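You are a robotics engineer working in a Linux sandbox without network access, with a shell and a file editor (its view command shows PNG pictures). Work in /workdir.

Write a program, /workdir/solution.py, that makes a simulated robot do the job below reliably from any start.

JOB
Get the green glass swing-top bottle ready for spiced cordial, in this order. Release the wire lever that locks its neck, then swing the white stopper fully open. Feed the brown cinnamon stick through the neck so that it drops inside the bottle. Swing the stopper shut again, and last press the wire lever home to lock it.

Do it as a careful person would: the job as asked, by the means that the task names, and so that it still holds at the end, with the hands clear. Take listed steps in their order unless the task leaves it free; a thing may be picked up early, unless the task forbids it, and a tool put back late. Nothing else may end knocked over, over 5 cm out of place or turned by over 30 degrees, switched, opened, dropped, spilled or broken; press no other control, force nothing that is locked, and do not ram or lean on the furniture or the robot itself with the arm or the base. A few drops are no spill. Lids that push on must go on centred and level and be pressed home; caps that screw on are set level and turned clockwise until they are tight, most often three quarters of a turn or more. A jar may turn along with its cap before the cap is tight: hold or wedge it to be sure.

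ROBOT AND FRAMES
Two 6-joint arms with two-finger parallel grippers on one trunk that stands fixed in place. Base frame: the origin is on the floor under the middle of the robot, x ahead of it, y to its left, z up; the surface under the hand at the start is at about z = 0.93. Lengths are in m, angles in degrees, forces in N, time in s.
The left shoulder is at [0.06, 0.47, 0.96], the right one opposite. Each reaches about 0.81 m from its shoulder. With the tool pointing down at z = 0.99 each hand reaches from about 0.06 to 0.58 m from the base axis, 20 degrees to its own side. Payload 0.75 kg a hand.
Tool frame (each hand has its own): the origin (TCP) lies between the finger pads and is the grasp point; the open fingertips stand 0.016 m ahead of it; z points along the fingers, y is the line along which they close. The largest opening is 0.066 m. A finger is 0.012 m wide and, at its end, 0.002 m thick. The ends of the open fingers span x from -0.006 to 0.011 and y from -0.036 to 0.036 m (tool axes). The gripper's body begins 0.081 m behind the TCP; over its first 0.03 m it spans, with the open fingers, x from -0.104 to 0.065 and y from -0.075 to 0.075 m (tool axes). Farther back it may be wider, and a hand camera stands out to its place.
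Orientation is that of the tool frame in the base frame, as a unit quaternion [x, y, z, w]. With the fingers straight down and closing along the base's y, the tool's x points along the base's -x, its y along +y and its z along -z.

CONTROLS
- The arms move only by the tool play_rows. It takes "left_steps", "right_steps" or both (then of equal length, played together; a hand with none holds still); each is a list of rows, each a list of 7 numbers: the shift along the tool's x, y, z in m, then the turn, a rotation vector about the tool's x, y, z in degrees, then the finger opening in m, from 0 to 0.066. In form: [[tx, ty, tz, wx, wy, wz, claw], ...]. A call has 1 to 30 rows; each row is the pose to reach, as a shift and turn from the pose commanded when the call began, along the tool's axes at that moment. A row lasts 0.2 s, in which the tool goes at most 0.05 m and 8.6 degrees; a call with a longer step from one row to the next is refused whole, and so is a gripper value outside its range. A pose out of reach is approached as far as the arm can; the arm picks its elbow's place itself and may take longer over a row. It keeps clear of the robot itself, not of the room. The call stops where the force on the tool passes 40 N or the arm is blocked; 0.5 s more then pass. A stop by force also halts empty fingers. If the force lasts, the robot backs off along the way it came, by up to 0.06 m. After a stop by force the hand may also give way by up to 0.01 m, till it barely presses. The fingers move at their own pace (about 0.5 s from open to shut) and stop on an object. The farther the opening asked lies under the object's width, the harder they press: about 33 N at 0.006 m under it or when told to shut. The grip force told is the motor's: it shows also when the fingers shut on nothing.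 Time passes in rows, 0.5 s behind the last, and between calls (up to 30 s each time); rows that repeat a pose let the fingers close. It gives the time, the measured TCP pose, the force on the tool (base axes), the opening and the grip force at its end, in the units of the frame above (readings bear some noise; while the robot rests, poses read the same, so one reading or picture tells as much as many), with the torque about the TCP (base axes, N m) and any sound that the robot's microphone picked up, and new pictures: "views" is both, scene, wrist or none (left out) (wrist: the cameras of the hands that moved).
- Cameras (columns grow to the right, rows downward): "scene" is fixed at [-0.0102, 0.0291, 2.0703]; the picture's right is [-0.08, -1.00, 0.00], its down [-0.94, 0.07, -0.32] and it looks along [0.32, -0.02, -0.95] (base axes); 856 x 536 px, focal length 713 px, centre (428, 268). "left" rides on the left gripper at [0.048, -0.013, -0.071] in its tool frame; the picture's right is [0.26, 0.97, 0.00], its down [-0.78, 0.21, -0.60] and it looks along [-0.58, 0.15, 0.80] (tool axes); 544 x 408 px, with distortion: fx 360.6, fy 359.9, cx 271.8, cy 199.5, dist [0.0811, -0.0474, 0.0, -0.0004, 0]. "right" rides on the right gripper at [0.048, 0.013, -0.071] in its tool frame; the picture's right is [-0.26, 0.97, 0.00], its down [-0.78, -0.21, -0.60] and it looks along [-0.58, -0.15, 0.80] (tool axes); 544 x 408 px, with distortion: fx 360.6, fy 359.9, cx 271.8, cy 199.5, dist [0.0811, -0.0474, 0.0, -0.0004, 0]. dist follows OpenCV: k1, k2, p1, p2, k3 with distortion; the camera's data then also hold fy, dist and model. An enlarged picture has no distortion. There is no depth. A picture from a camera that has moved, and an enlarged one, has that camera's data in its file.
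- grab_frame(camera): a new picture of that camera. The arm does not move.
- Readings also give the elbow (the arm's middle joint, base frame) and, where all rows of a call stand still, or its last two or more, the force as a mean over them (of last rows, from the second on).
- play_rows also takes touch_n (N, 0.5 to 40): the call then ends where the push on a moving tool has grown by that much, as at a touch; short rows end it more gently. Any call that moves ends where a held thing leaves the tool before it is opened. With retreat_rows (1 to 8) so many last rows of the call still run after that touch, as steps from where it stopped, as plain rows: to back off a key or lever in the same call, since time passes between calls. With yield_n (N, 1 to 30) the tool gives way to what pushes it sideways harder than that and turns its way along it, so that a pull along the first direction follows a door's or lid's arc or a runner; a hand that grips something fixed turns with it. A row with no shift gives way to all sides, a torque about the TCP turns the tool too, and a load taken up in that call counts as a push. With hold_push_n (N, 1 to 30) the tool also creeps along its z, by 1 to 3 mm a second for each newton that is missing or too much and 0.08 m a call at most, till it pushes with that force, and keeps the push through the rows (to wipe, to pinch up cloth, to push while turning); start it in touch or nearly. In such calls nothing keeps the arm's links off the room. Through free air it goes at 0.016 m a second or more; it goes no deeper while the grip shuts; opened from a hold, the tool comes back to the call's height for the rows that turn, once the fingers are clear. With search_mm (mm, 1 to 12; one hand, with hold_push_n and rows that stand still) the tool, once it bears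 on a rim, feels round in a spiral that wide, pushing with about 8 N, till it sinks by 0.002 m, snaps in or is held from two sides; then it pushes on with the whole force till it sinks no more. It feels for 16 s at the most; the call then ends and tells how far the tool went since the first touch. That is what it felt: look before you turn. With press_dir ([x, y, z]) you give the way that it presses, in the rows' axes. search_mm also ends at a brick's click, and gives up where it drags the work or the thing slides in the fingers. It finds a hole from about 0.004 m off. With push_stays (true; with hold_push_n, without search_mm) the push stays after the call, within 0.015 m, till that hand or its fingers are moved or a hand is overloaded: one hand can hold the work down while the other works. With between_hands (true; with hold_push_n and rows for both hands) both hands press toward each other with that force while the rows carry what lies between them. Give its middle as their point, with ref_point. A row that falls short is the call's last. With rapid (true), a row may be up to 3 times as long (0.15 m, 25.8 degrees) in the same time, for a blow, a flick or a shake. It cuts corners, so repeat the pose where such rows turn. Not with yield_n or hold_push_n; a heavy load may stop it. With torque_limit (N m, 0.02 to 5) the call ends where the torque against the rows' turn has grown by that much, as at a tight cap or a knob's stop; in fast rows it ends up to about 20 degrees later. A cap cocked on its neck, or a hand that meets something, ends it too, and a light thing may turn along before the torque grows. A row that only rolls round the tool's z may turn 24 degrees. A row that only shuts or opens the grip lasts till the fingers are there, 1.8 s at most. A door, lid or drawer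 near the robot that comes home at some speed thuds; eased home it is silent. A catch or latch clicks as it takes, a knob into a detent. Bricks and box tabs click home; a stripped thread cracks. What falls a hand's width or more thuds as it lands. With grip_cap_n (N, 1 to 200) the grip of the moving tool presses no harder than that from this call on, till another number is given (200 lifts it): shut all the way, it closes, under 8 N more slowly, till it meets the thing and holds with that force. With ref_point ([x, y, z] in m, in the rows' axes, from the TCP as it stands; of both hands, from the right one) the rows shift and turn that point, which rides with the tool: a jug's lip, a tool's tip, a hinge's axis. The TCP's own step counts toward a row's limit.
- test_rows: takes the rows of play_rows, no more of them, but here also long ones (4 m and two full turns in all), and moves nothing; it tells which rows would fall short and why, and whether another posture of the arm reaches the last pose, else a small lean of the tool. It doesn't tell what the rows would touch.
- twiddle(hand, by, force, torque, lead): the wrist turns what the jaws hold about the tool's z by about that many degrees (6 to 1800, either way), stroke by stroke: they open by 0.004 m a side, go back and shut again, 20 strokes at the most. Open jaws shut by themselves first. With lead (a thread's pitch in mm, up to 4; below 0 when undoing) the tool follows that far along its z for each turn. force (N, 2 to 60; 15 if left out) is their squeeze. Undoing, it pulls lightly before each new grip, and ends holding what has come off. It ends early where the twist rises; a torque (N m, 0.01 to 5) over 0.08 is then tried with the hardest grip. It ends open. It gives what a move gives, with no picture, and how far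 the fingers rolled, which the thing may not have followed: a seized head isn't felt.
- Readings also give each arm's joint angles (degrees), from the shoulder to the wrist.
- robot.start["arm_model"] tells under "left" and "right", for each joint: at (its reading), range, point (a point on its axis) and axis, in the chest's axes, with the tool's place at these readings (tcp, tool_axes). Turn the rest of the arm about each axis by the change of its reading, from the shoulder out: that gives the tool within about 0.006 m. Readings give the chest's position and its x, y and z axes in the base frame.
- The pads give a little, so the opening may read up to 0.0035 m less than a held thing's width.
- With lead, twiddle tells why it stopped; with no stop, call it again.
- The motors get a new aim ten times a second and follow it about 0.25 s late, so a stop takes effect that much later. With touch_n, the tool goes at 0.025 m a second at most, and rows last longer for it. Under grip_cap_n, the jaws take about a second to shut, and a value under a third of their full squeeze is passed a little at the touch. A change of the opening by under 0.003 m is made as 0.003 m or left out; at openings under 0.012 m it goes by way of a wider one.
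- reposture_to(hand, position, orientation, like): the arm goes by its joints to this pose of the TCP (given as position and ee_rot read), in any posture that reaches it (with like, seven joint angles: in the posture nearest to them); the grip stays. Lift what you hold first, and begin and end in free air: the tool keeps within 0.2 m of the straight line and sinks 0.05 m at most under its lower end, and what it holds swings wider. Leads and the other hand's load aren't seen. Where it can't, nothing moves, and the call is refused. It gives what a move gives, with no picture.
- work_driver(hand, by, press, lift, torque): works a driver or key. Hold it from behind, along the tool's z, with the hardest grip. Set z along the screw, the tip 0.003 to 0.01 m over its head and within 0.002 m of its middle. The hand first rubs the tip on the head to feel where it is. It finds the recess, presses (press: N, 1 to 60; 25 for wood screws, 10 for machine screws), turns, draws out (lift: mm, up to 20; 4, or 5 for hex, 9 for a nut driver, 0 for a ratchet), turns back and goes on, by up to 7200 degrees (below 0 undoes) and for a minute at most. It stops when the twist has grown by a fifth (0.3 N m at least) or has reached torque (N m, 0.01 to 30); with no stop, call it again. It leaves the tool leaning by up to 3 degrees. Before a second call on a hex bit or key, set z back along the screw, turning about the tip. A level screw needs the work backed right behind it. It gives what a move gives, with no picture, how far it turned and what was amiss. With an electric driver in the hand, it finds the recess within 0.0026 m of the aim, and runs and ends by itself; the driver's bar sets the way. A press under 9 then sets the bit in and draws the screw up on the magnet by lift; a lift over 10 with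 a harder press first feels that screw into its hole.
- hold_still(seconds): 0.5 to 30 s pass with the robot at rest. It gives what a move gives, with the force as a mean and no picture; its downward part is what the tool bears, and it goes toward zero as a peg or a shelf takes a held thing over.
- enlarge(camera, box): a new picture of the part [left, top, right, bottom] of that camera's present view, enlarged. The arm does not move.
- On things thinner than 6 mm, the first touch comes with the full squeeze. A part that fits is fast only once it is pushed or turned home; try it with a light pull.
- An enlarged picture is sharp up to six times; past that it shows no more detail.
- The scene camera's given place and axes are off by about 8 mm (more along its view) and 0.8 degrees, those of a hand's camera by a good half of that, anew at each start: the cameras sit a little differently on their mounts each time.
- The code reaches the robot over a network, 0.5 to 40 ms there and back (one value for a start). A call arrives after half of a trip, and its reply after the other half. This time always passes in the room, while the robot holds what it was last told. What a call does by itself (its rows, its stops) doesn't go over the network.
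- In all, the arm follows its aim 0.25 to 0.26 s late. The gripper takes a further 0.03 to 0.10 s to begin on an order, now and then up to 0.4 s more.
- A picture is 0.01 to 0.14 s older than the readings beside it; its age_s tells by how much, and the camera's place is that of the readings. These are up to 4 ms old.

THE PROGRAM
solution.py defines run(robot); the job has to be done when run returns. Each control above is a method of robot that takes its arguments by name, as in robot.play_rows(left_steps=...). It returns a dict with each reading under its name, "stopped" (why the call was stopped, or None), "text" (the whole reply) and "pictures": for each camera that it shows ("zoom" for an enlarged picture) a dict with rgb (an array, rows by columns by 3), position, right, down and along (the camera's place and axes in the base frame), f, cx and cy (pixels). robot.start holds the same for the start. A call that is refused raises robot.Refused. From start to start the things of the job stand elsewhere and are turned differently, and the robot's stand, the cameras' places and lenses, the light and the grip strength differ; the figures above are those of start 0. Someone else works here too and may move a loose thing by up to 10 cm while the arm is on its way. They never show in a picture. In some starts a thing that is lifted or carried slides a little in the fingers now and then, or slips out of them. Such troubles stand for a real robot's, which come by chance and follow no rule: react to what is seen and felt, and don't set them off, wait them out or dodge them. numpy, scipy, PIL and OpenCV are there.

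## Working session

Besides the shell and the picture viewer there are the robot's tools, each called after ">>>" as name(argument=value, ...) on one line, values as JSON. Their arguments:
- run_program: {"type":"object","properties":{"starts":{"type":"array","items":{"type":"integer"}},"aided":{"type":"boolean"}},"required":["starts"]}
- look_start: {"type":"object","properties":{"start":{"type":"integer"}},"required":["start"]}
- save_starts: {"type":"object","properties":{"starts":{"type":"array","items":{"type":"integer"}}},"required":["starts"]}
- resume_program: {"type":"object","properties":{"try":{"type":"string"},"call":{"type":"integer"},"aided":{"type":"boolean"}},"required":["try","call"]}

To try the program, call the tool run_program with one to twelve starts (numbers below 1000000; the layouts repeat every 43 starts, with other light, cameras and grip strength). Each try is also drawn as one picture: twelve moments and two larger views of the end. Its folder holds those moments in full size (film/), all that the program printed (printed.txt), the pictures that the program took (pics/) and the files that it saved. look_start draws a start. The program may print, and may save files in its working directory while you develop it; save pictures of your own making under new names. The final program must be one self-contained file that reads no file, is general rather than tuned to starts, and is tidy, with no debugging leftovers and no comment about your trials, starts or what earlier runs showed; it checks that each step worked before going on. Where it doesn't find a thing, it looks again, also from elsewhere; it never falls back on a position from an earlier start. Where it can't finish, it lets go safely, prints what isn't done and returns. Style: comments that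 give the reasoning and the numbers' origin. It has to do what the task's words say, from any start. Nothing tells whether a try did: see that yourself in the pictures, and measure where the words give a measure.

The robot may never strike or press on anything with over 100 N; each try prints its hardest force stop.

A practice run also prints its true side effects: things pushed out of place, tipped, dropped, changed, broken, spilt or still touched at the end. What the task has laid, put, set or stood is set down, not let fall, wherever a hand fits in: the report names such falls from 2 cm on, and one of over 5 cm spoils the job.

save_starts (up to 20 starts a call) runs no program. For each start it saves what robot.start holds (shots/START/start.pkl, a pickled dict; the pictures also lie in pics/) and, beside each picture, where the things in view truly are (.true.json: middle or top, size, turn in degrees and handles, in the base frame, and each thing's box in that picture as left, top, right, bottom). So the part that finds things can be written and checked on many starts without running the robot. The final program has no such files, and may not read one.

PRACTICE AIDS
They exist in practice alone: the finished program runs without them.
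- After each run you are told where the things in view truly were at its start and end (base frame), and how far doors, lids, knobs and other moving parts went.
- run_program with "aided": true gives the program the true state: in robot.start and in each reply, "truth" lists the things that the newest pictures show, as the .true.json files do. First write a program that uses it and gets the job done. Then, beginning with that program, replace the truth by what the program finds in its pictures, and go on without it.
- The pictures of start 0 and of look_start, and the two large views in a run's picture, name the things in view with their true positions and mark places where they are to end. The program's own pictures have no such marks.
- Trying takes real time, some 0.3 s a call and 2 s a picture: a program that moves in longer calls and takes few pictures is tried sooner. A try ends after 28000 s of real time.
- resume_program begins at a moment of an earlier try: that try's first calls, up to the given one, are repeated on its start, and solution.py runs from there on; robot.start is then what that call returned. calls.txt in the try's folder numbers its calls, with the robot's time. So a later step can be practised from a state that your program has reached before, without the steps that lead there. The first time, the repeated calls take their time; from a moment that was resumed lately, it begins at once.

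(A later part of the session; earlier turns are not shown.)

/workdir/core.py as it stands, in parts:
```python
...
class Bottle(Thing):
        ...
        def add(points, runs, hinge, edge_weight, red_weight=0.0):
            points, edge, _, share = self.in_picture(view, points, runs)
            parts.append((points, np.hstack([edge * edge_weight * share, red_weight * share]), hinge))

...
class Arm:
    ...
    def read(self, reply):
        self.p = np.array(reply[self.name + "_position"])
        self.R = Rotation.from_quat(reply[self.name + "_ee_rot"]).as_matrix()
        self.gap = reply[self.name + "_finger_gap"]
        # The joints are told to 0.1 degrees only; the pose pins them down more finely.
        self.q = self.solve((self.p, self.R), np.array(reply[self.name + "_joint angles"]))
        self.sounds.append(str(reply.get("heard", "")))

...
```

View /workdir/runs/037_start145/film.png

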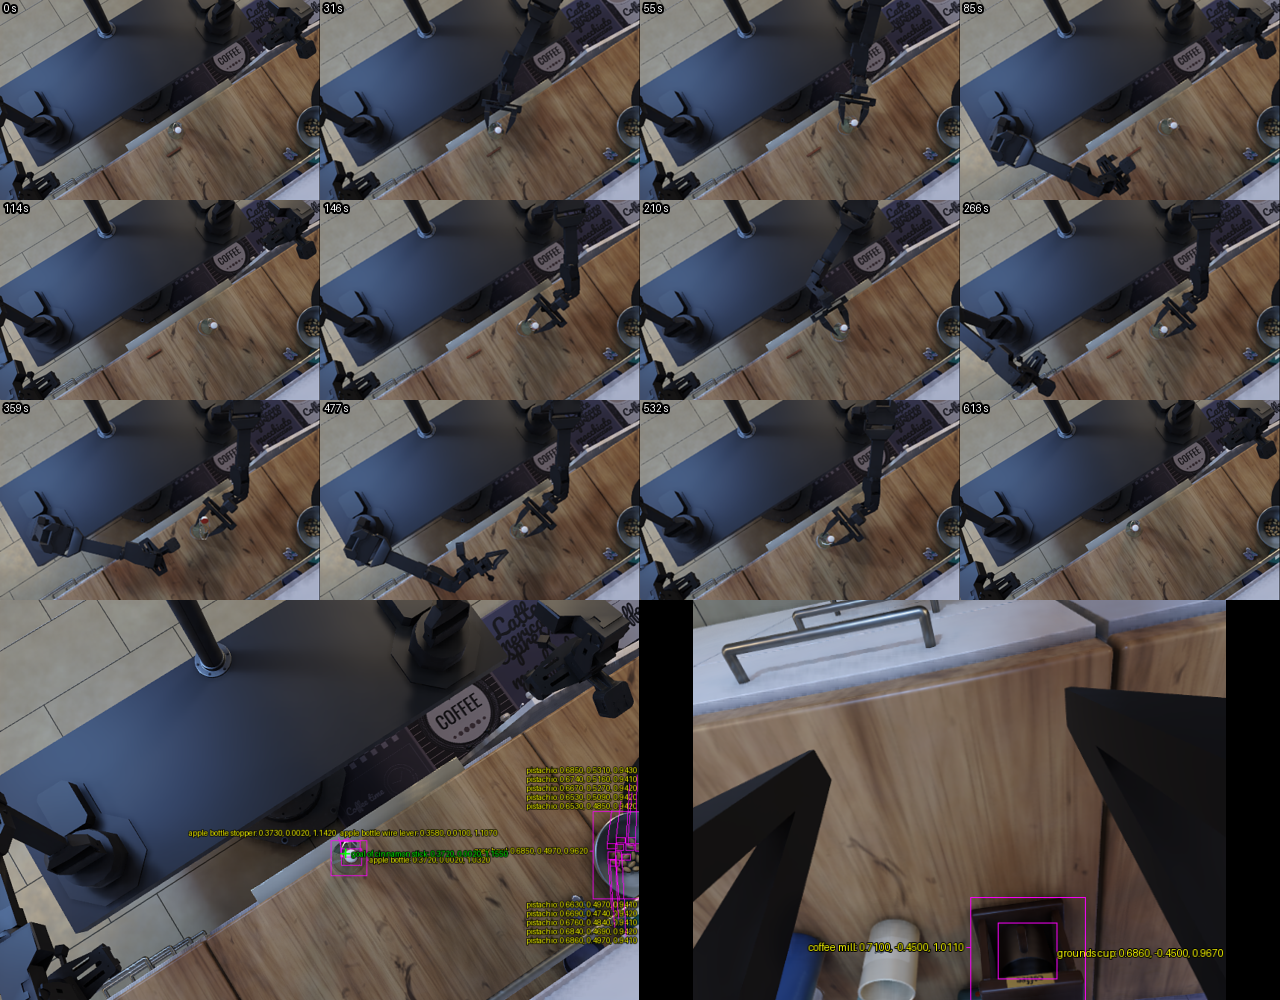

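```bash
cd /workdir && cat src/1_base.py src/2_bottle.py
```

```text
"""Unlock and open a swing-top bottle, drop a cinnamon stick into it, then shut and lock it again.

Neither arm reaches the bottle from above, so both work on it from the side. The left hand stands the
bottle where the right one can get at its lever, and steadies it. The right hand works the lever and the
stopper and brings the stick. In the end the bottle is put back as it stood.

The arms' readings are off by more than the job allows, so each fine move is aimed with that hand's own
camera, by fitting an outline model of the bottle or the stick to its picture.
"""

import collections
import copy
import itertools

import cv2
import numpy as np
from scipy.ndimage import map_coordinates
from scipy.optimize import least_squares
from scipy.spatial.transform import Rotation

# Lengths are in metres and angles in degrees.
MM = 0.001
UP = np.array([0.0, 0.0, 1.0])
COUNTER_Z = 0.93
FULL_GAP = 0.066


class Trouble(Exception):
    """Something did not go as it should."""


class TooFar(Trouble):
    """An arm would have to stretch more than it can."""


# ---------------------------------------------------------------- geometry

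def unit(v):
    v = np.asarray(v, float)
    return v / np.linalg.norm(v, axis=-1, keepdims=True)


def wrap(angle):
    return (angle + 180.0) % 360.0 - 180.0


def turn(axis, angle):
    return Rotation.from_rotvec(np.multiply.outer(angle, np.asarray(axis, float)), degrees=True).as_matrix()


def heading(v):
    return float(np.degrees(np.arctan2(v[1], v[0])))


def rise(v):
    return float(np.degrees(np.arctan2(v[2], np.hypot(v[0], v[1]))))


def level(azimuth):
    return np.array([np.cos(np.radians(azimuth)), np.sin(np.radians(azimuth)), 0.0])


def flat_distance(a, b):
    return np.linalg.norm((a - b)[..., :2], axis=-1)


def onto(a, b):
    """The least turn that takes direction a to direction b."""
    return Rotation.align_vectors([b], [a])[0].as_matrix()


def tool_axes(azimuth, pitch, roll=0.0):
    """Fingers toward azimuth, pitched down by pitch; at roll 0 they close level, camera underneath."""
    z = level(azimuth) * np.cos(np.radians(pitch)) - UP * np.sin(np.radians(pitch))
    y = level(azimuth + 90)
    return np.column_stack([np.cross(y, z), y, z]) @ turn(UP, roll)


def circle(normal, count):
    """Unit vectors evenly spread round normal."""
    a = unit(np.cross(normal, [1.0, 0.0, 0.0] if abs(normal[2]) > 0.5 else UP))
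    t = np.linspace(0, 2 * np.pi, count, endpoint=False)[:, None]
    return np.cos(t) * a + np.sin(t) * np.cross(normal, a)


def along(corners, spacing):
    """Evenly spaced points on the line through these corners, and its direction at each."""
    length = np.r_[0, np.cumsum(np.linalg.norm(np.diff(corners, axis=0), axis=1))]
    t = np.arange(spacing / 2, length[-1], spacing)
    behind, points, ahead = (np.stack([np.interp(t + d, length, c) for c in np.transpose(corners)], 1)
                             for d in (-spacing / 2, 0, spacing / 2))
    return points, unit(ahead - behind)


# ---------------------------------------------------------------- pictures

def sample(image, uv):
    return map_coordinates(image, [uv[..., 1], uv[..., 0]], order=1, mode="nearest")


def look_up(image, uv):
    uv = uv.astype(np.float32)
    return cv2.remap(image, uv[..., 0], uv[..., 1], cv2.INTER_LINEAR, borderMode=cv2.BORDER_CONSTANT)


def blur(image, sigma):
    return cv2.GaussianBlur(np.asarray(image, np.float32), (0, 0), sigma)


def gradient(image):
    return cv2.Sobel(image, -1, 1, 0, scale=0.125), cv2.Sobel(image, -1, 0, 1, scale=0.125)


def redness(rgb):
    """About 0 for grey and green, 0.2 for the wood, 0.4 for cinnamon and 0.6 for the gasket, in any light."""
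    return (rgb[..., 0] - np.maximum(rgb[..., 1], rgb[..., 2])) / (rgb[..., 0] + 15)


def edges(rgb):
    """The edge's direction at each pixel as a doubled angle. Any clear edge has a length near 1,
    light on dark or dark on light, since glass and bright wire take their look from the room."""
    gx, gy = gradient(np.log(rgb + 20))
    xx, xy, yy = (gx * gx).sum(2), (gx * gy).sum(2), (gy * gy).sum(2)
    strength = np.sqrt(xx + yy)
    return np.stack([xx - yy, 2 * xy], -1) / ((strength + 1e-6) * (strength + 0.06))[..., None]


class View:
    """A picture with its camera, whose axes are right, down and along."""

    def __init__(self, pic, position=None, axes=None):
        self.rgb = pic["rgb"]
        self.position = np.asarray(pic["position"], float) if position is None else position
        self.axes = np.column_stack([pic["right"], pic["down"], pic["along"]]) if axes is None else axes
        self.f, self.centre = np.array([pic["f"], pic.get("fy", pic["f"])]), np.array([pic["cx"], pic["cy"]])
        self.dist = pic.get("dist")
        self.size = np.array(self.rgb.shape[1::-1])
        self.clear = np.ones(self.rgb.shape[:2], np.float32)

    def pixel(self, d):
        """Where a direction, in the camera's axes, falls in the picture."""
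        xy = d[..., :2] / np.maximum(d[..., 2:], 1e-3)
        if self.dist is not None:
            r2 = np.minimum((xy ** 2).sum(-1, keepdims=True), 1.5)
            xy = xy * (1 + r2 * (self.dist[0] + r2 * self.dist[1]))
        return self.centre + self.f * xy

    def project(self, points):
        return self.pixel((points - self.position) @ self.axes)

    def ray(self, uv):
        """The way from the camera to depth 1 at that pixel of an enlarged picture."""
        return self.axes @ np.r_[(uv - self.centre) / self.f, 1.0]

    def depth(self, point):
        return float((point - self.position) @ self.axes[:, 2])

    def scale(self, point):
        """Pixels a millimetre at that point."""
        return self.f[0] * MM / max(self.depth(point), 0.02)

    def on_plane(self, point, through, normal):
        """Where the line of sight through point meets that plane."""
        sight = point - self.position
        return self.position + sight * ((through - self.position) @ normal) / (sight @ normal)

    def hide(self, corners):
        """Mark the part of the picture that a convex body with these corners covers."""
        hull = cv2.convexHull(np.round(self.project(corners)).astype(np.int32))
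        cv2.fillConvexPoly(self.clear, hull, 0.0)
        cv2.polylines(self.clear, [hull], True, 0.0, int(2 * self.scale(corners[0])) + 1)

    def shows(self, uv):
        return sample(self.clear, uv) * np.all((uv >= 3) & (uv <= self.size - 4), -1) > 0.5

    def boundless(self):
        """The same camera with no edges to its picture and nothing in its way."""
        view = copy.copy(self)
        view.shows = lambda uv: np.ones(uv.shape[:-1], bool)
        return view


def enlarge(robot, camera, view, point, half):
    """A new picture of what lies within half (m) of point, or as near to that as the camera's field allows."""
    reach = np.clip(half / MM * view.scale(point) / view.size[1], 1 / 16, 1 / 2) * view.size
    middle = np.clip(view.project(point), reach, view.size - reach)
    box = [int(round(v)) for v in (*(middle - reach), *(middle + reach))]
    return robot.enlarge(camera=camera, box=box)["pictures"]["zoom"]


# ---------------------------------------------------------------- hand cameras

# A finger as the hand's camera sees it (tool axes, y from its pad): the four corners of its outline near
# the tip, measured in the cameras' pictures, and the same edges drawn on to where they leave the picture.
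FINGER_OUTLINE = np.array([[12.5, 13.6, -10.0], [7.9, 0.4, 16.0], [-2.2, 0.0, 15.1], [-11.4, 2.6, -10.0]]) * MM
FINGER_BODY = np.vstack([FINGER_OUTLINE, np.array([[18.7, 31.4, -45], [-24.2, 6.2, -45], [-24.2, 31.4, -45]]) * MM])
TIP = np.array([2.8, 0.0, 16.0]) * MM


def nominal_mount(side):
    """The camera's place and axes on the right (1) or left (-1) tool, from the robot's description."""
    ahead = unit([-0.5765, -0.153 * side, 0.8025])
    down = unit(np.cross(ahead, [-0.2565 * side, 0.9665, 0.0]))
    return np.array([0.048, 0.0125 * side, -0.071]), np.column_stack([np.cross(down, ahead), down, ahead])


def fit_mount(pic, side):
    """Where the camera really sits (it is some 4 mm off), from the dark open fingers against the counter.

    Gives the mount and the share of the fingers' outline that agrees with it."""
    view = View(pic)
    place, axes = nominal_mount(side)
    fingers = [along(((FINGER_OUTLINE + [0, FULL_GAP / 2, 0]) * [1, s, 1])[::-s], 2 * MM) for s in (-1, 1)]
    points, runs = (np.vstack(v) for v in zip(*fingers))

    def pixels(x, pts=points):
        return view.pixel((pts - place - x[:3] * MM) @ axes @ turn(x[3:], 1))

    x = np.zeros(6)
    out = unit(pixels(x, points + runs * MM) - pixels(x))[:, ::-1] * [1, -1]
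    # First every shift within 16 mm, for the greatest step from dark to light across the outline.
    steps = np.arange(-16.0, 16.1)
    shifts = np.stack(np.meshgrid(steps, steps, steps[::2]), -1).reshape(-1, 3) @ axes.T
    uv = view.pixel((points[::2] - place - shifts[:, None] * MM) @ axes)
    light = np.log(blur(view.rgb, 1.5).max(2) + 10)
    step = sample(light, uv + 3 * out[::2]) - sample(light, uv - 3 * out[::2])
    x[:3] = shifts[np.clip(step, -0.5, 0.5).mean(1).argmax()]
    # Then shift and turn (the mount's turn is off by about half a degree) onto the nearest edges.
    light = blur(view.rgb, 0.8).max(2)
    for reach in (7, 4, 2.5):
        line = pixels(x)[:, None] + out[:, None] * np.arange(-reach, reach + 0.01, 0.25)[:, None]
        step = sample(light, line + out[:, None]) - sample(light, line - out[:, None])
        edge, weight = line[np.arange(len(line)), step.argmax(1)], np.clip(step.max(1) / 15, 0, 1)
        fit = least_squares(lambda x: np.r_[weight * ((pixels(x) - edge) * out).sum(1), x[3:] / 0.5],
                            x, loss="soft_l1", f_scale=0.7)
        x = fit.x
    return (place + x[:3] * MM, axes @ turn(x[3:], 1)), np.mean((np.abs(fit.fun[:-3]) < 1.2) & (weight > 0.5))


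# ---------------------------------------------------------------- models

# The bottle, measured in enlarged pictures from several sides. Its origin is the middle of the seated
# gasket; x points to the lever's side and z up. Profiles are (radius, height).
MOUTH_Z = COUNTER_Z + 0.2065
GLASS_PROFILE = np.array([[14.0, -2.0], [13.2, -24.0], [33.6, -89.2], [33.6, -150.0]]) * MM
CAP_PROFILE = np.array([[11.9, 0.8], [11.1, 11.2], [10.3, 12.8], [8.4, 14.2], [3.0, 15.4]]) * MM
GASKET_RADIUS, GASKET_HALF, WIRE_HALF = 12.2 * MM, 0.7 * MM, 0.8 * MM
LEVER_WIRE = np.array([[1.0, 15.9, -17.3], [14.4, 15.1, -26.5], [27.0, 6.7, -40.9],
                       [27.0, -6.7, -40.9], [14.4, -15.1, -26.5], [1.0, -15.9, -17.3]]) * MM
BAIL_WIRE = np.array([[-12.0, 17.2, -17.2], [0.0, 16.8, 9.7], [0.0, -16.8, 9.7], [-12.0, -17.2, -17.2]]) * MM
LEVER_HINGE, STOPPER_HINGE = np.array([0.0, 0.0, -17.0]) * MM, np.array([-17.0, 0.0, -2.5]) * MM
HINGE_AXIS = np.array([0.0, -1.0, 0.0])
LEVER_OPEN, STOPPER_OPEN = 60.0, 130.0
# The stick is a bar with rounded edges; x runs along it and z is up as it lies.
STICK_HALF, STICK_ROUNDING = np.array([35.0, 4.5, 4.0]) * MM, 2.6 * MM
STICK_END = STICK_HALF * [1, 0, 0]


def swung(points, hinge, angle):
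    """Points of the lever or the stopper (bottle's axes) once it has opened by angle."""
    return (np.asarray(points) - hinge) @ turn(HINGE_AXIS, angle).T + hinge


def silhouette(points, eye, spacing):
    """The outline of a convex body's points as seen from eye, clockwise in the picture."""
    flat = unit(points - eye) @ circle(unit(points.mean(0) - eye), 4)[:2].T
    hull = points[cv2.convexHull(flat.astype(np.float32), returnPoints=False)[:, 0]]
    return along(np.vstack([hull, hull[:1]]), spacing)


class Thing:
    """A pose, the angles of its hinges, and how well it fitted a picture (0 to 1).

    A kind of thing gives features(view), an image of several channels, and outlines(view): for each of
    its parts the points that should show, the features wanted there, and the hinge they ride on."""

    hinges = ()
    # Under this much outline (about so many millimetres) a fit means little, and its score is marked down.
    least_outline = 120.0

    def __init__(self, origin, axes, angles=(0.0, 0.0)):
        self.origin, self.axes, self.angles = origin, axes, np.array(angles[:len(self.hinges)], float)
        self.score = 0.0

    @property
    def facing(self):
        return heading(self.axes[:, 0])

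    def at(self, point):
        return self.origin + np.asarray(point) @ self.axes.T

    def moved(self, shift=0.0, spin=np.eye(3), about=None):
        about = self.origin if about is None else about
        return type(self)(about + spin @ (self.origin - about) + shift, spin @ self.axes, self.angles)

    def in_picture(self, view, points, runs):
        """The points that show; at each the edge to expect, the way inward, and how much of it shows."""
        uv = view.project(self.at(points))
        keep = view.shows(uv)
        run = (view.project(self.at(points + runs * MM)) - uv)[keep] / view.scale(self.origin)
        length = np.linalg.norm(run, axis=1, keepdims=True) + 1e-6
        x, y = (run / length).T
        return points[keep], np.stack([y * y - x * x, -2 * x * y], 1), np.stack([-y, x], 1), np.minimum(length, 1)


class Stick(Thing):
    corners = np.stack(np.meshgrid(*[[-1, 1]] * 3), -1).reshape(-1, 3) * (STICK_HALF - STICK_ROUNDING)
    # How far a guess may be out: in its lean in the picture, and in its turns about its own axes.
    lean, turns = 5.0, (3.0, 2.0, 4.0)

    def features(self, view):
        """Edges next to something red, and the way in which the picture gets redder.

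        Shadows and fingers have edges too, but no colour."""
        rgb, px = blur(view.rgb, 0.7), view.scale(self.origin)
        red = np.maximum(redness(rgb), 0)
        near_red = np.minimum(cv2.dilate(blur(red, 1.0), np.ones((2 * int(1.5 * px) + 1,) * 2)) / 0.25, 1)
        slope = np.stack(gradient(blur(red, 0.4 * px + 0.5)), -1)
        slope /= np.linalg.norm(slope, axis=-1, keepdims=True) + 0.02 / px
        return np.dstack([edges(rgb) * near_red[..., None], slope]) * view.clear[..., None]

    def outlines(self, view):
        eye = (view.position - self.origin) @ self.axes
        skin = np.vstack([c + STICK_ROUNDING * circle(unit(c - eye), 16) for c in self.corners])
        points, edge, inward, share = self.in_picture(view, *silhouette(skin, eye, MM))
        return [(points, np.hstack([edge, inward]) * share, None)]

    def stands_out(self, view):
        """Whether it is redder than both its sides and both its ends: a true one is by 0.13 and more.

        A streak in the wood or the brown edge of something larger goes on past an end, and gives under 0.05."""
        def red_of(xs, ys):
            return np.median(sample(red, view.project(self.at(np.array(list(itertools.product(xs, ys, [0]))) * MM))))

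        red = redness(blur(view.rgb, 1.0))
        middle, body, beyond = np.arange(-2, 3, 2), np.arange(-28, 29, 4), np.arange(46, 53, 3)
        around = [red_of(body, middle + 12), red_of(body, middle - 12), red_of(beyond, middle), red_of(-beyond, middle)]
        return red_of(body, middle) - max(around) > 0.08


class HeldStick(Stick):
    """Between the flat pads it is free only to swing about y, and it may be seen end on."""

    lean, turns, least_outline = 0.0, (1.0, 3.0, 0.4), 80.0


class Bottle(Thing):
    hinges = (LEVER_HINGE, STOPPER_HINGE)

    @property
    def base(self):
        return self.at(UP * (COUNTER_Z - MOUTH_Z))

    @property
    def lever(self):
        return self.angles[0]

    @property
    def stopper(self):
        return self.angles[1]

    def stands_like(self, other, distance, angle):
        return flat_distance(self.origin, other.origin) < distance and abs(wrap(self.facing - other.facing)) < angle

    def features(self, view):
        """Edges, and what is redder than its surroundings."""
        rgb = blur(view.rgb, 0.7)
        red = np.clip((redness(rgb) - 0.15) / 0.3, 0, 1)
        return np.dstack([edges(rgb), red - blur(red, 3 * view.scale(self.origin))]) * view.clear[..., None]

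    def outlines(self, view):
        eye = (view.position - self.origin) @ self.axes
        eye_on_cap = swung(eye, STOPPER_HINGE, -self.stopper)
        parts = []

        def add(points, runs, hinge, edge_weight, red_weight=0.0):
            points, edge, _, share = self.in_picture(view, points, runs)
            parts.append((points, np.hstack([edge * edge_weight * share, red_weight * share]), hinge))

        for (points, runs), hinge in ((glass_outline(eye, self.stopper > 60), None),
                                      (wire_outline(swung(LEVER_WIRE, LEVER_HINGE, self.lever), eye), 0),
                                      (wire_outline(swung(BAIL_WIRE, STOPPER_HINGE, self.stopper), eye), 1)):
            free = ~behind_cap(swung(points, STOPPER_HINGE, -self.stopper), eye_on_cap)
            add(points[free], runs[free], hinge, 1.0)
        # The white cap and the red of its gasket are the surest marks, so they weigh more.
        for (points, runs), weights in zip(stopper_outlines(eye_on_cap), ((1.5, 0.0), (1.0, 0.0), (0.0, 1.5))):
            add(swung(points, STOPPER_HINGE, self.stopper), swung(runs, 0, self.stopper), 1, *weights)
        return [part for part in parts if len(part[0])]


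def behind_cap(points, eye):
    """Which points the cap hides from eye (the cap's axes)."""
    path = points[:, None] + unit(eye - points)[:, None] * np.arange(0, 70, 2)[:, None] * MM
    inside = flat_distance(path, 0) < CAP_PROFILE[0, 0]
    return (inside & (path[..., 2] > -MM) & (path[..., 2] < CAP_PROFILE[-2, 1])).any(1)


def stopper_outlines(eye):
    """From eye (the cap's axes): the cap's silhouette above the gasket, the gasket's rims, and its red band."""
    out = circle(UP, 56)
    points, runs = silhouette(np.vstack([out * r + UP * z for r, z in CAP_PROFILE]), eye, 1.2 * MM)
    on_gasket = points + (eye - points) * (points[:, 2] / (points[:, 2] - eye[2]))[:, None]
    keep = (points[:, 2] > 2 * MM) & ((eye[2] > 0) | (flat_distance(on_gasket, 0) > GASKET_RADIUS + 0.5 * MM))
    rim, round_rim = out * GASKET_RADIUS, np.cross(UP, out)
    lower, upper, near = rim - UP * GASKET_HALF, rim + UP * GASKET_HALF, ((eye - rim) * out).sum(1) > 0
    low, high = near | (eye[2] < 0), near | (~behind_cap(upper, eye) & (eye[2] > 0))
    red = np.where(near[:, None], rim, upper) - out * 0.3 * MM
    return ((points[keep], runs[keep]),
            (np.vstack([lower[low], upper[high]]), np.vstack([round_rim[low], round_rim[high]])),
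            (red[high], round_rim[high]))


def glass_outline(eye, is_open):
    """The sides of neck, shoulder and body that have a silhouette from eye, and the lip of the open mouth."""
    out = circle(UP, 44 * is_open)
    lines = [(out * GLASS_PROFILE[0, 0] + UP * GLASS_PROFILE[0, 1], np.cross(UP, out))]
    for (r0, z0), (r1, z1) in zip(GLASS_PROFILE, GLASS_PROFILE[1:]):
        cosine = (r0 + (r1 - r0) * (eye[2] - z0) / (z1 - z0)) / flat_distance(eye, 0)
        for side in (-1, 1) if abs(cosine) < 0.9 else ():
            out = level(heading(eye) + side * np.degrees(np.arccos(cosine)))
            lines.append(along([out * r0 + UP * z0, out * r1 + UP * z1], 2 * MM))
    return tuple(np.vstack(v) for v in zip(*lines))


def wire_outline(corners, eye):
    """Both edges of a wire, where it is not seen end on."""
    points, runs = along(corners, 2 * MM)
    side = np.cross(runs, unit(points - eye))
    keep = np.linalg.norm(side, axis=1) > 0.3
    side = unit(side[keep]) * WIRE_HALF
    return np.vstack([points[keep] + side, points[keep] - side]), np.vstack([runs[keep]] * 2)


# ---------------------------------------------------------------- fitting

def scores(view, field, thing, parts, origins, axes, swings):
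    """How well the thing's outlines lie on the picture in each of many nearby poses."""
    total = np.zeros(len(origins))
    for points, wanted, hinge in parts:
        pivot = np.zeros(3) if hinge is None else thing.hinges[hinge]
        spin = axes if hinge is None else axes @ turn(HINGE_AXIS, swings[:, hinge])
        uv = view.project((origins + axes @ pivot)[:, None] + (points - pivot) @ spin.transpose(0, 2, 1))
        total += look_up(field, uv).reshape(len(origins), -1) @ wanted.ravel() if len(points) else 0.0
    return total


def refine(view, field, first, shifts, turns, swings=()):
    """Cross-entropy search for the best pose, on less and less blurred features.

    How far it may be from the first: shifts (three vectors), turns about its own axes, swings of its hinges."""
    rng, count = np.random.default_rng(0), 6 + len(swings)
    mean, cover, thing = np.zeros(count), np.eye(count), first

    def poses(x):
        axes = first.axes @ Rotation.from_rotvec(x[:, 3:6] * turns, degrees=True).as_matrix()
        return first.origin + x[:, :3] @ shifts, axes, first.angles + x[:, 6:] * swings

    for width, rounds in ((0.8, 5), (0.4, 5), (0.2, 7)):
        blurred, parts = blur(field, max(width * view.scale(first.origin), 0.6)), thing.outlines(view)
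        for _ in range(rounds):
            x = mean + rng.standard_normal((300, count)) @ np.linalg.cholesky(cover + 0.02 ** 2 * np.eye(count)).T
            origins, axes, angles = poses(x)
            score = scores(view, blurred, thing, parts, origins, axes, angles - thing.angles) - 0.5 * (x ** 2).sum(1)
            best = x[np.argsort(-score)[:30]]
            cover = 0.35 * cover + 0.65 * (best - mean).T @ (best - mean) / len(best)
            mean = best.mean(0)
        thing = type(first)(*(v[0] for v in poses(mean[None])))
    thing.score = rate(view, blurred, thing)
    return thing


def rate(view, field, thing):
    parts = thing.outlines(view)
    most = sum(np.linalg.norm(half, axis=1).sum() for _, wanted, _ in parts for half in np.hsplit(wanted, [2]))
    score = scores(view, field, thing, parts, thing.origin[None], thing.axes[None], np.zeros((1, 2)))[0]
    return score / max(most, thing.least_outline)


def sight_shifts(view, point, across, deep):
    """Two shifts across the line of sight and one along it."""
    sight = unit(point - view.position)
    return np.vstack([circle(sight, 4)[:2] * across, sight * deep])


def scan(view, field, guess, reach, lean):
    """Slide the outlines over the picture at several distances and leans; gives the best few poses."""
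    px, middle, sight = view.scale(guess.origin), view.project(guess.origin), guess.origin - view.position
    # At 1.3 pixels a millimetre, with a margin: the thing's origin may lie outside the picture.
    shrink, half, margin = min(1.0, 1.3 / px), 90, 40
    small = blur(cv2.resize(field, None, fx=shrink, fy=shrink, interpolation=cv2.INTER_AREA), 0.8)
    small = np.pad(small, [(margin, margin)] * 2 + [(0, 0)])
    at = (np.stack(np.indices(small.shape[:2])[::-1], -1) - margin + 0.5) / shrink - 0.5
    parts = guess.outlines(view.boundless())
    points, wanted = (np.vstack([part[k] for part in parts]) for k in (0, 1))
    near = np.linalg.norm(points, axis=1) < 65 * MM
    # Distances go in steps of 5 %, which move the farthest wire by about its own width.
    most = min(0.7 * reach / view.depth(guess.origin), 0.35)
    tried, maps = [], []
    for stretch in np.linspace(-most, most, 2 * int(most / 0.05 + 0.8) + 1) if most > 0.03 else (0.0,):
        for roll in (-lean, 0, lean) if lean > 2.5 else (0,):
            tried.append(guess.moved(sight * stretch, turn(unit(sight), roll)))
            uv = (view.project(tried[-1].at(points[near])) - middle) * shrink + half
            uv = np.round(uv).astype(int).clip(0, 2 * half)
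            stencil = np.zeros((2 * half + 1, 2 * half + 1, field.shape[2]), np.float32)
            np.add.at(stencil, (uv[:, 1], uv[:, 0]), wanted[near])
            maps.append(sum(cv2.filter2D(small[..., k], -1, stencil[..., k], borderType=cv2.BORDER_CONSTANT)
                            for k in range(field.shape[2])))
    score = np.where(np.linalg.norm(at - middle, axis=-1) < reach / MM * px, np.max(maps, 0), -np.inf)
    found, best = [], score.max()
    while len(found) < 3 and score.max() > max(0.75 * best, 0):
        k = np.unravel_index(score.argmax(), score.shape)
        pose = tried[np.argmax([m[k] for m in maps])]
        found.append(pose.moved(view.position + view.ray(at[k]) * view.depth(pose.origin) - pose.origin))
        found[-1].score = score[k]
        score[np.linalg.norm(at - at[k], axis=-1) < 3 * px] = -np.inf
    return found


def best_fit(fits, guess):
    return max(fits, key=lambda thing: thing.score, default=guess.moved())


def fit_bottle(view, guess, reach, lean, swings, twist=0):
    """The best pose within reach (m) of the guess; with twist, turned from it by up to that angle."""
    field = guess.features(view)
    spread = sight_shifts(view, guess.origin, 1.2 * MM, min(0.4 * reach, 5 * MM)), (lean, lean, 3.0), swings
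    # Shut, all but the wires is round, so the scan finds the place even where the facing is wrong.
    spins = range(-twist, twist, 30) if twist and guess.stopper > 30 else [0]
    poses = [pose for spin in spins for pose in scan(view, field, guess.moved(spin=turn(UP, spin)), reach, lean)]
    fits = [refine(view, field, pose, *spread) for pose in sorted(poses, key=lambda pose: -pose.score)[:4]]
    if twist and fits:
        bottle, blurred = best_fit(fits, guess), blur(field, 0.8 * view.scale(guess.origin))
        turned = [bottle.moved(spin=turn(bottle.axes[:, 2], angle)) for angle in range(-twist, twist, 5)]
        score = np.array([rate(view, blurred, pose) for pose in turned])
        score[(score < np.roll(score, 1)) | (score < np.roll(score, -1))] = -np.inf
        fits += [refine(view, field, turned[k], *spread) for k in np.argsort(-score)[:4]]
    return best_fit(fits, guess)


def fit_stick(view, guess, reach):
    """The best pose of the stick within reach (m) of the guess."""
    field, shifts = guess.features(view), sight_shifts(view, guess.origin, 1.5 * MM, 6 * MM)
    poses = scan(view, field, guess, reach, guess.lean)
    return best_fit([refine(view, field, pose, shifts, guess.turns) for pose in poses], guess)
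```

```bash
cd /workdir && cat src/3_search.py; awk 'length>120{print FILENAME": "FNR}' core.py; python -m pyflakes core.py 2>&1 | head; python - <<'EOF'
import ast,re
s=open('core.py').read();t=ast.parse(s)
names=set()
for n in ast.walk(t):
    if isinstance(n,(ast.FunctionDef,ast.ClassDef)): names.add(n.name)
    if isinstance(n,ast.Name) and isinstance(n.ctx,ast.Store): names.add(n.id)
    if isinstance(n,ast.Attribute) and isinstance(n.ctx,ast.Store): names.add(n.attr)
    if isinstance(n,ast.arg): names.add(n.arg)
    if isinstance(n,ast.alias): names.add((n.asname or n.name).split('.')[0])
for n in sorted(names):
    if len(re.findall(r'\b'+re.escape(n)+r'\b',s))<2: print('once',n)
print(re.findall(r'.*(?:open\(|pickle|truth|trial|start [0-9]|earlier|TODO|debug).*',s))
EOF
```

```text
# ---------------------------------------------------------------- searching the counter

# The counter as far as the hands get over it, as a grid, and the offsets within a patch of that grid.
PLAN_STEP = 2 * MM
PLAN = np.stack(np.meshgrid(np.arange(0.22, 0.80, PLAN_STEP), np.arange(-0.55, 0.42, PLAN_STEP), indexing="ij"), -1)
OFFSETS = (np.stack(np.indices((51, 51)), -1) - 25) * PLAN_STEP


def plan_view(view, z):
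    """The picture laid flat on the level z, and where that level shows in it at all."""
    points = np.dstack([PLAN, np.full(PLAN.shape[:2], z)])
    uv = view.project(points)
    return look_up(blur(view.rgb, 0.6), uv), view.shows(uv) & ((points - view.position) @ view.axes[:, 2] > 0.03)


def patch_mean(image, mask):
    return cv2.filter2D(image, -1, (mask / mask.sum()).astype(np.float32), borderType=cv2.BORDER_REPLICATE)


def peaks(score, count):
    """The grid's best places that have any merit, 3 cm apart at least."""
    score, found = score.copy(), []
    while len(found) < count and score.max() > 0:
        found.append(np.unravel_index(score.argmax(), score.shape))
        score[flat_distance(PLAN, PLAN[found[-1]]) < 0.03] = -np.inf
    return found


def counter_edge(view):
    """The x at which the counter begins: toward the robot, the first line across it that has lost the wood's red."""
    rgb, seen = plan_view(view, COUNTER_Z)
    x, y = PLAN[:, 0, 0], PLAN[0, :, 1]
    red = np.ma.median(np.ma.array(redness(rgb), mask=~seen | (np.abs(y) > 0.2)), 1).filled(0.0)
    # The grain varies it by 0.03; the drawer fronts and the floor are less red by 0.1 and more.
    wood = np.median(red[np.abs(x - 0.47) < 0.03])
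    return x[(red < wood - 0.06) & (x < 0.44)].max(initial=x[0])


def bottle_candidates(view):
    """Places where an even white spot of the cap's size is lighter than what lies round it."""
    rgb, seen = plan_view(view, MOUTH_Z + 10 * MM)
    white = np.log(rgb.min(2) + 20)
    radius, angle = flat_distance(OFFSETS, 0), np.arctan2(OFFSETS[..., 1], OFFSETS[..., 0])
    sectors = [np.cos(angle - a) > 0.75 for a in np.arange(6) * np.pi / 3]
    inner = np.sort([patch_mean(white, s & (radius < 9 * MM)) for s in sectors], 0)
    outer = np.sort([patch_mean(white, s & (radius > 15 * MM) & (radius < 21 * MM)) for s in sectors], 0)
    # The hands, the floor and the clutter have white spots too, but not with bare wood all round them.
    wood = patch_mean(np.clip(redness(rgb) / 0.08, 0, 1), (radius > 35 * MM) & (radius < 50 * MM))
    score = (inner[0] - outer[3:].mean(0)) * (0.2 + wood)
    return [np.r_[PLAN[k], MOUTH_Z] for k in peaks(np.where(seen, score, 0), 6)]


def stick_candidates(view):
    """Places and headings where a bar of the stick's size is redder than both its sides and its ends."""
    rgb, seen = plan_view(view, COUNTER_Z + STICK_HALF[2])
    red, headings, maps = redness(rgb), np.arange(0, 180, 7.5), []
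    for azimuth in headings:
        u, v = OFFSETS @ level(azimuth)[:2] / MM, OFFSETS @ level(azimuth + 90)[:2] / MM
        bar = np.min([patch_mean(red, (abs(v) < 3.5) & (abs(u - mid) < 11)) for mid in (-21, 0, 21)], 0)
        sides = np.sort([patch_mean(red, (abs(v - mid) < 2.5) & (abs(u) < 33)) for mid in (-12, 12)], 0)
        ends = np.max([patch_mean(red, (abs(v) < 4) & (abs(u - mid) < 3)) for mid in (-44, 44)], 0)
        # Both sides are the same wood, unlike those of a reddish edge in the clutter.
        maps.append((bar - np.maximum(sides[1], (sides[1] + ends) / 2)) * np.clip(sides[0] / 0.1, 0.3, 1))
    best = headings[np.argmax(maps, 0)]
    return [Stick(np.r_[PLAN[k], COUNTER_Z + STICK_HALF[2]], turn(UP, best[k]))
            for k in peaks(np.where(seen, np.max(maps, 0), 0), 4)]


python3.13: No module named pyflakes
[]
```

```bash
cd /workdir && cat src/4_arm.py
```

```text
# ---------------------------------------------------------------- arms

# Degrees by which each joint, shoulder to wrist, trails its command through friction and hangs
# below it through weight (measured by reversing each joint). SAG is only the first guess.
FRICTION = np.array([0.1, 0.42, 0.0, 0.43, 0.12, 0.17, 0.1])
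SAG = np.array([0.0, 0.5, 0.0, 0.1, 0.0, -0.2, 0.0])
# The shoulder's friction grows with the weight that it holds out: by so much for each metre to the wrist.
FRICTION_OUT = np.array([0.0, 1.4, 0.0, 0.0, 0.0, 0.0, 0.0])
# Upper arm and forearm span 0.606 m. Near that, joint friction reads as over 40 N and stops a call.
EASY_REACH, FULL_REACH = 0.56, 0.59
# With the bottle's weight on the arm, that happens from 0.545 m on.
LADEN_REACH = 0.53
WRIST_DOWN, WRIST_UP = 1, -1


def between(pose, other, step, swing):
    """Evenly spaced poses after pose up to other, at most step (m) and swing (degrees) apart."""
    (p0, R0), (p1, R1) = pose, other
    spin = Rotation.from_matrix(R0.T @ R1).as_rotvec(degrees=True)
    count = int(np.ceil(max(np.linalg.norm(p1 - p0) / step, np.linalg.norm(spin) / swing, 1e-6)))
    return [(p0 + (p1 - p0) * t, R0 @ turn(spin, t)) for t in np.arange(1, count + 1) / count]


class Arm:
    """One arm's kinematics, and moves that make up for its soft joints. A pose is (position, axes)."""

    def __init__(self, robot, name):
        self.robot, self.name = robot, name
        self.inward = 1 if name == "right" else -1
        model, chest = robot.start["arm_model"][name], np.array(robot.start["chest position"])
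        self.at, self.limits = np.array(model["at"]), np.array(model["range"])
        self.pivots, self.spindles = chest + model["point"], np.array(model["axis"])
        self.tcp = chest + model["tcp"]
        self.tcp_axes = Rotation.from_matrix(np.transpose(model["tool_axes"])).as_matrix()
        self.shoulder, elbow, wrist = self.pivots[[1, 3, 5]]
        self.upper, self.fore, self.tool_length = elbow - self.shoulder, wrist - elbow, np.linalg.norm(self.tcp - wrist)
        self.sag, self.way, self.sounds = SAG, np.zeros(7), []
        self.read(robot.start)
        self.home = self.goal = self.q
        self.aim, self.aim_gap = (self.p, self.R), FULL_GAP

    def read(self, reply):
        self.p = np.array(reply[self.name + "_position"])
        self.R = Rotation.from_quat(reply[self.name + "_ee_rot"]).as_matrix()
        self.gap = reply[self.name + "_finger_gap"]
        # The joints are told to 0.1 degrees only; the pose pins them down more finely.
        self.q = self.solve((self.p, self.R), np.array(reply[self.name + "_joint angles"]))
        self.sounds.append(str(reply.get("heard", "")))

    def stretch(self, pose):
        """From the shoulder to the wrist."""
        return pose[0] - pose[1][:, 2] * self.tool_length - self.shoulder

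    def posture(self, pose, bend, reach=EASY_REACH):
        """Elbow-up joint angles for a pose with the wrist bent that way, or None if it is not well in reach."""
        a, b, wrist = np.linalg.norm(self.upper), np.linalg.norm(self.fore), self.stretch(pose)
        d = np.linalg.norm(wrist)
        if not 0.15 < d < reach:
            return None
        upper = rise(wrist) + np.degrees(np.arccos((a * a + d * d - b * b) / (2 * a * d)))
        fore = rise(wrist) - np.degrees(np.arccos((b * b + d * d - a * a) / (2 * b * d)))
        hand = (turn(UP, heading(wrist)) @ turn([0, -1, 0], fore)).T @ pose[1] @ turn([0, -1, 0], 90)
        twist, roll = np.degrees([np.arctan2(bend * hand[1, 0], -bend * hand[2, 0]),
                                  np.arctan2(bend * hand[0, 1], bend * hand[0, 2])])
        upper_at, fore_at = (np.degrees(np.arctan2(v[2], v[0])) for v in (self.upper, self.fore))
        q = np.array([self.inward * heading(wrist), self.at[1] + upper_at - upper, 0.0,
                      self.at[3] + upper - fore - upper_at + fore_at, self.inward * twist,
                      bend * np.degrees(np.arccos(np.clip(hand[0, 0], -1, 1))), self.inward * roll])
        return q if self.allows(q, 8.0 if reach <= EASY_REACH else 1.0) else None

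    def allows(self, q, margin):
        """Whether every joint keeps that far from its stops (the third one is fixed)."""
        return bool(np.delete((q > self.limits[:, 0] + margin) & (q < self.limits[:, 1] - margin), 2).all())

    def chain(self, q):
        """The tool's pose at these joint angles, and its Jacobian (m and degrees, per degree)."""
        R, shift, pivots, spindles = np.eye(3), np.zeros(3), [], []
        for pivot, spindle, change in zip(self.pivots, self.spindles, q - self.at):
            pivots.append(R @ pivot + shift)
            spindles.append(R @ spindle)
            R = R @ turn(spindle, change)
            shift = pivots[-1] - R @ pivot
        p = R @ self.tcp + shift
        return (p, R @ self.tcp_axes), np.vstack([np.radians(np.cross(spindles, p - pivots)).T, np.transpose(spindles)])

    def pose_at(self, q):
        return self.chain(q)[0]

    def solve(self, pose, q):
        """The joint angles for a pose that lie next to q, by Newton steps (3 mm count as a degree)."""
        weight = np.repeat([300.0, 1.0], 3)
        for _ in range(12):
            (p, R), jacobian = self.chain(q)
            miss = np.r_[pose[0] - p, Rotation.from_matrix(pose[1] @ R.T).as_rotvec(degrees=True)]
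            step = np.linalg.lstsq(jacobian * weight[:, None], miss * weight, rcond=1e-3)[0]
            q = q + step * min(1.0, 20.0 / (np.abs(step).max() + 1e-9))
            if np.abs(step).max() < 0.01:
                break
        return q

    def reached(self, aim, reply):
        """Take in the reply to a move toward aim. On a stop, the robot drops its command to where the arm is."""
        self.read(reply)
        self.aim = aim
        if reply["stopped"]:
            self.aim, self.goal, self.sag, self.way = (self.p, self.R), self.q, SAG, np.zeros(7)
            raise Trouble(f"the {self.name} arm was stopped: {reply['stopped']}")

    def play(self, poses, gap, **options):
        """Command these poses, in rows and calls no longer than the robot takes."""
        poses = [pose for a, b in zip([self.aim] + poses, poses) for pose in between(a, b, 0.045, 8.0)]
        for first in range(0, len(poses), 30):
            (p0, R0), part = self.aim, poses[first:first + 30]
            rows = [[*R0.T @ (p - p0), *Rotation.from_matrix(R0.T @ R).as_rotvec(degrees=True), gap] for p, R in part]
            reply = self.robot.play_rows(**{self.name + "_steps": np.array(rows).tolist()}, **options)
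            self.aim_gap = gap
            self.reached(part[-1], reply)

    def follow(self, waypoints, step=0.025, swing=5.0, gap=None, free=True):
        """Go through these poses, each joint commanded ahead by its friction and above its sag.

        A free move starts where the arm is and learns the sag from where it ends. A move in
        contact goes on from the last goal, so that its push builds up, and learns nothing."""
        q = turning_point = self.q if free else self.goal
        way, commands = self.way, []
        for a, b in zip([self.pose_at(q)] + waypoints, waypoints):
            for pose in between(a, b, step, swing):
                q, wrist = self.solve(pose, q), self.stretch(pose)
                if np.linalg.norm(wrist) > FULL_REACH + 0.01:
                    raise TooFar(f"the {self.name} arm cannot reach that far")
                if not self.allows(q, 0.5):
                    raise Trouble(f"a joint of the {self.name} arm cannot turn that far")
                moved = np.abs(q - turning_point) > 0.05
                way, turning_point = np.where(moved, np.sign(q - turning_point), way), np.where(moved, q, turning_point)
                commands.append(self.pose_at(q - self.sag + way * (FRICTION + FRICTION_OUT * flat_distance(wrist, 0))))
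        self.goal, self.way = q, way
        self.play(commands + commands[-1:], self.aim_gap if gap is None else gap)
        if free:
            self.sag = self.sag + 0.8 * np.clip(self.q - self.goal, -1, 1)

    def move(self, pose, **options):
        self.follow([pose], **options)

    def settle(self, pose, within=1.2 * MM, **options):
        """Move, then correct until the readings are on the pose."""
        for _ in range(4):
            self.move(pose, **options)
            if np.linalg.norm(pose[0] - self.p) < within:
                break

    def shift(self, by, **options):
        self.move((self.p + by, self.pose_at(self.goal)[1]), **options)

    def lower(self, limit, slack=10 * MM):
        """Go down by that much at most; gives whether the tool stalled on something, which it then presses.

        Friction swamps the force reading, but the joints tell: under way they lag up to 6 mm by themselves
        and about 5 mm more for each 3 N. Before they get under way, they may lag by the slack."""
        (p, R), lag = self.pose_at(self.goal), slack
        for depth in np.r_[np.arange(10 * MM, limit, 5 * MM), limit]:
            before = self.p[2]
            self.move((p - UP * depth, R), step=4 * MM, free=False)
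            if before - self.p[2] > 3.5 * MM:
                lag = 8 * MM
            elif before - self.p[2] < 2 * MM and self.p[2] - (p[2] - depth) > lag:
                return True
        return False

    def land(self, limit):
        # After lifting a load, the shoulder's command has up to 2 degrees more to go back before the joint follows.
        if not self.lower(limit, slack=22 * MM):
            raise Trouble("the counter was not felt")

    def rest(self):
        """Command the arm to where it is: under a command that leads, the joints would slowly creep."""
        self.goal, self.way = self.q, np.zeros(7)
        self.play([self.pose_at(self.q - self.sag)] * 2, self.aim_gap)

    def set_gap(self, gap, **options):
        self.play([self.aim] * 3, gap, **options)

    def glide(self, q, arch=0.0):
        """Go by the joints, 3.5 degrees a row at the arm and 7 at the wrist, higher by arch in the middle."""
        count = int(np.max(np.abs(q - self.q) / np.repeat([3.5, 7.0], [4, 3]))) + 1
        way = [(t, *self.pose_at(self.q + (q - self.q) * t)) for t in np.arange(1, count + 1) / count]
        self.follow([(p + UP * arch * np.sin(np.pi * t), R) for t, p, R in way], step=0.04, swing=8.0)

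    def tucked(self, bend):
        """A posture drawn back over the counter's edge, clear of the wall cupboard and the things below it."""
        wrist = self.shoulder + level(20 * self.inward) * 0.25 + UP * 0.29
        R = tool_axes(20 * self.inward, 90) if bend == WRIST_DOWN else tool_axes(60 * self.inward, 0)
        return self.posture((wrist + R[:, 2] * self.tool_length, R), bend)

    def tuck(self, bend):
        self.glide(self.tucked(np.sign(self.q[5])))
        if self.q[5] * bend < 0:
            self.turn_wrist_over(bend)

    def turn_wrist_over(self, bend):
        """Rows cannot take the wrist through straight, so the arm goes from tuck to tuck by its joints."""
        q = self.tucked(bend)
        p, R = self.pose_at(q - SAG)
        for _ in range(3):
            try:
                reply = self.robot.reposture_to(hand=self.name, position=p.tolist(), like=q.tolist(),
                                                orientation=Rotation.from_matrix(R).as_quat().tolist())
            except self.robot.Refused:
                # It may find no way from one posture and yet find one from the next.
                self.shift(UP * 0.02)
                continue
            self.goal, self.sag = q, SAG
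            self.reached((p, R), reply)
            break
        if self.q[5] * bend < 0:
            raise Trouble(f"the {self.name} wrist did not turn over")

    def travel(self, pose, bend):
        q = self.posture(pose, bend, FULL_REACH)
        if q is None:
            raise TooFar(f"the {self.name} arm cannot reach that far")
        self.tuck(bend)
        self.glide(q)
        self.settle(pose, 3 * MM)

    def go_home(self):
        if np.abs(self.q - self.home).max() > 5:
            self.tuck(WRIST_DOWN)
            self.glide(self.home)


class Hand(Arm):
    """An arm with its camera.

    The readings are off by some millimetres and degrees, differently for each arm and posture. So each
    hand keeps its own idea of where the bottle is, and of how its tool droops from the reading."""

    def __init__(self, robot, name):
        super().__init__(robot, name)
        self.droop, self.bottle = np.eye(3), None
        self.lens, self.mount = robot.start["pictures"][name], nominal_mount(self.inward)
        self.calibrated = False
        self.calibrate(self.lens)

    @property
    def axes(self):
        return self.droop @ self.R

    def point(self, on):
        return self.p + np.asarray(on) @ self.axes.T

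    def pose_for(self, point, R, on=TIP):
        """The reading at which the tool's point `on` is at point, with the tool's true axes R."""
        return point - R @ on, self.droop.T @ R

    def calibrate(self, pic):
        mount, share = fit_mount(pic, self.inward)
        if share > 0.7:
            self.mount, self.calibrated = mount, True

    def grab(self):
        return self.robot.grab_frame(camera=self.name)["pictures"][self.name]

    def view_of(self, pic):
        view = View(pic, self.point(self.mount[0]), self.axes @ self.mount[1])
        for side in (-1, 1):
            view.hide(self.point((FINGER_BODY + [0, self.gap / 2, 0]) * [1, side, 1]))
        return view

    def look(self, point, half):
        return self.view_of(enlarge(self.robot, self.name, self.view_of(self.lens), point, half))

    def tuck(self, bend):
        super().tuck(bend)
        if not self.calibrated and self.gap > FULL_GAP - MM:
            self.calibrate(self.grab())

    def turn_wrist_over(self, bend):
        super().turn_wrist_over(bend)
        self.droop = np.eye(3)
```

```bash
cd /workdir && cmp core.py solution.py && cp core.py old/core_038.py
```

```text
(no output)
```

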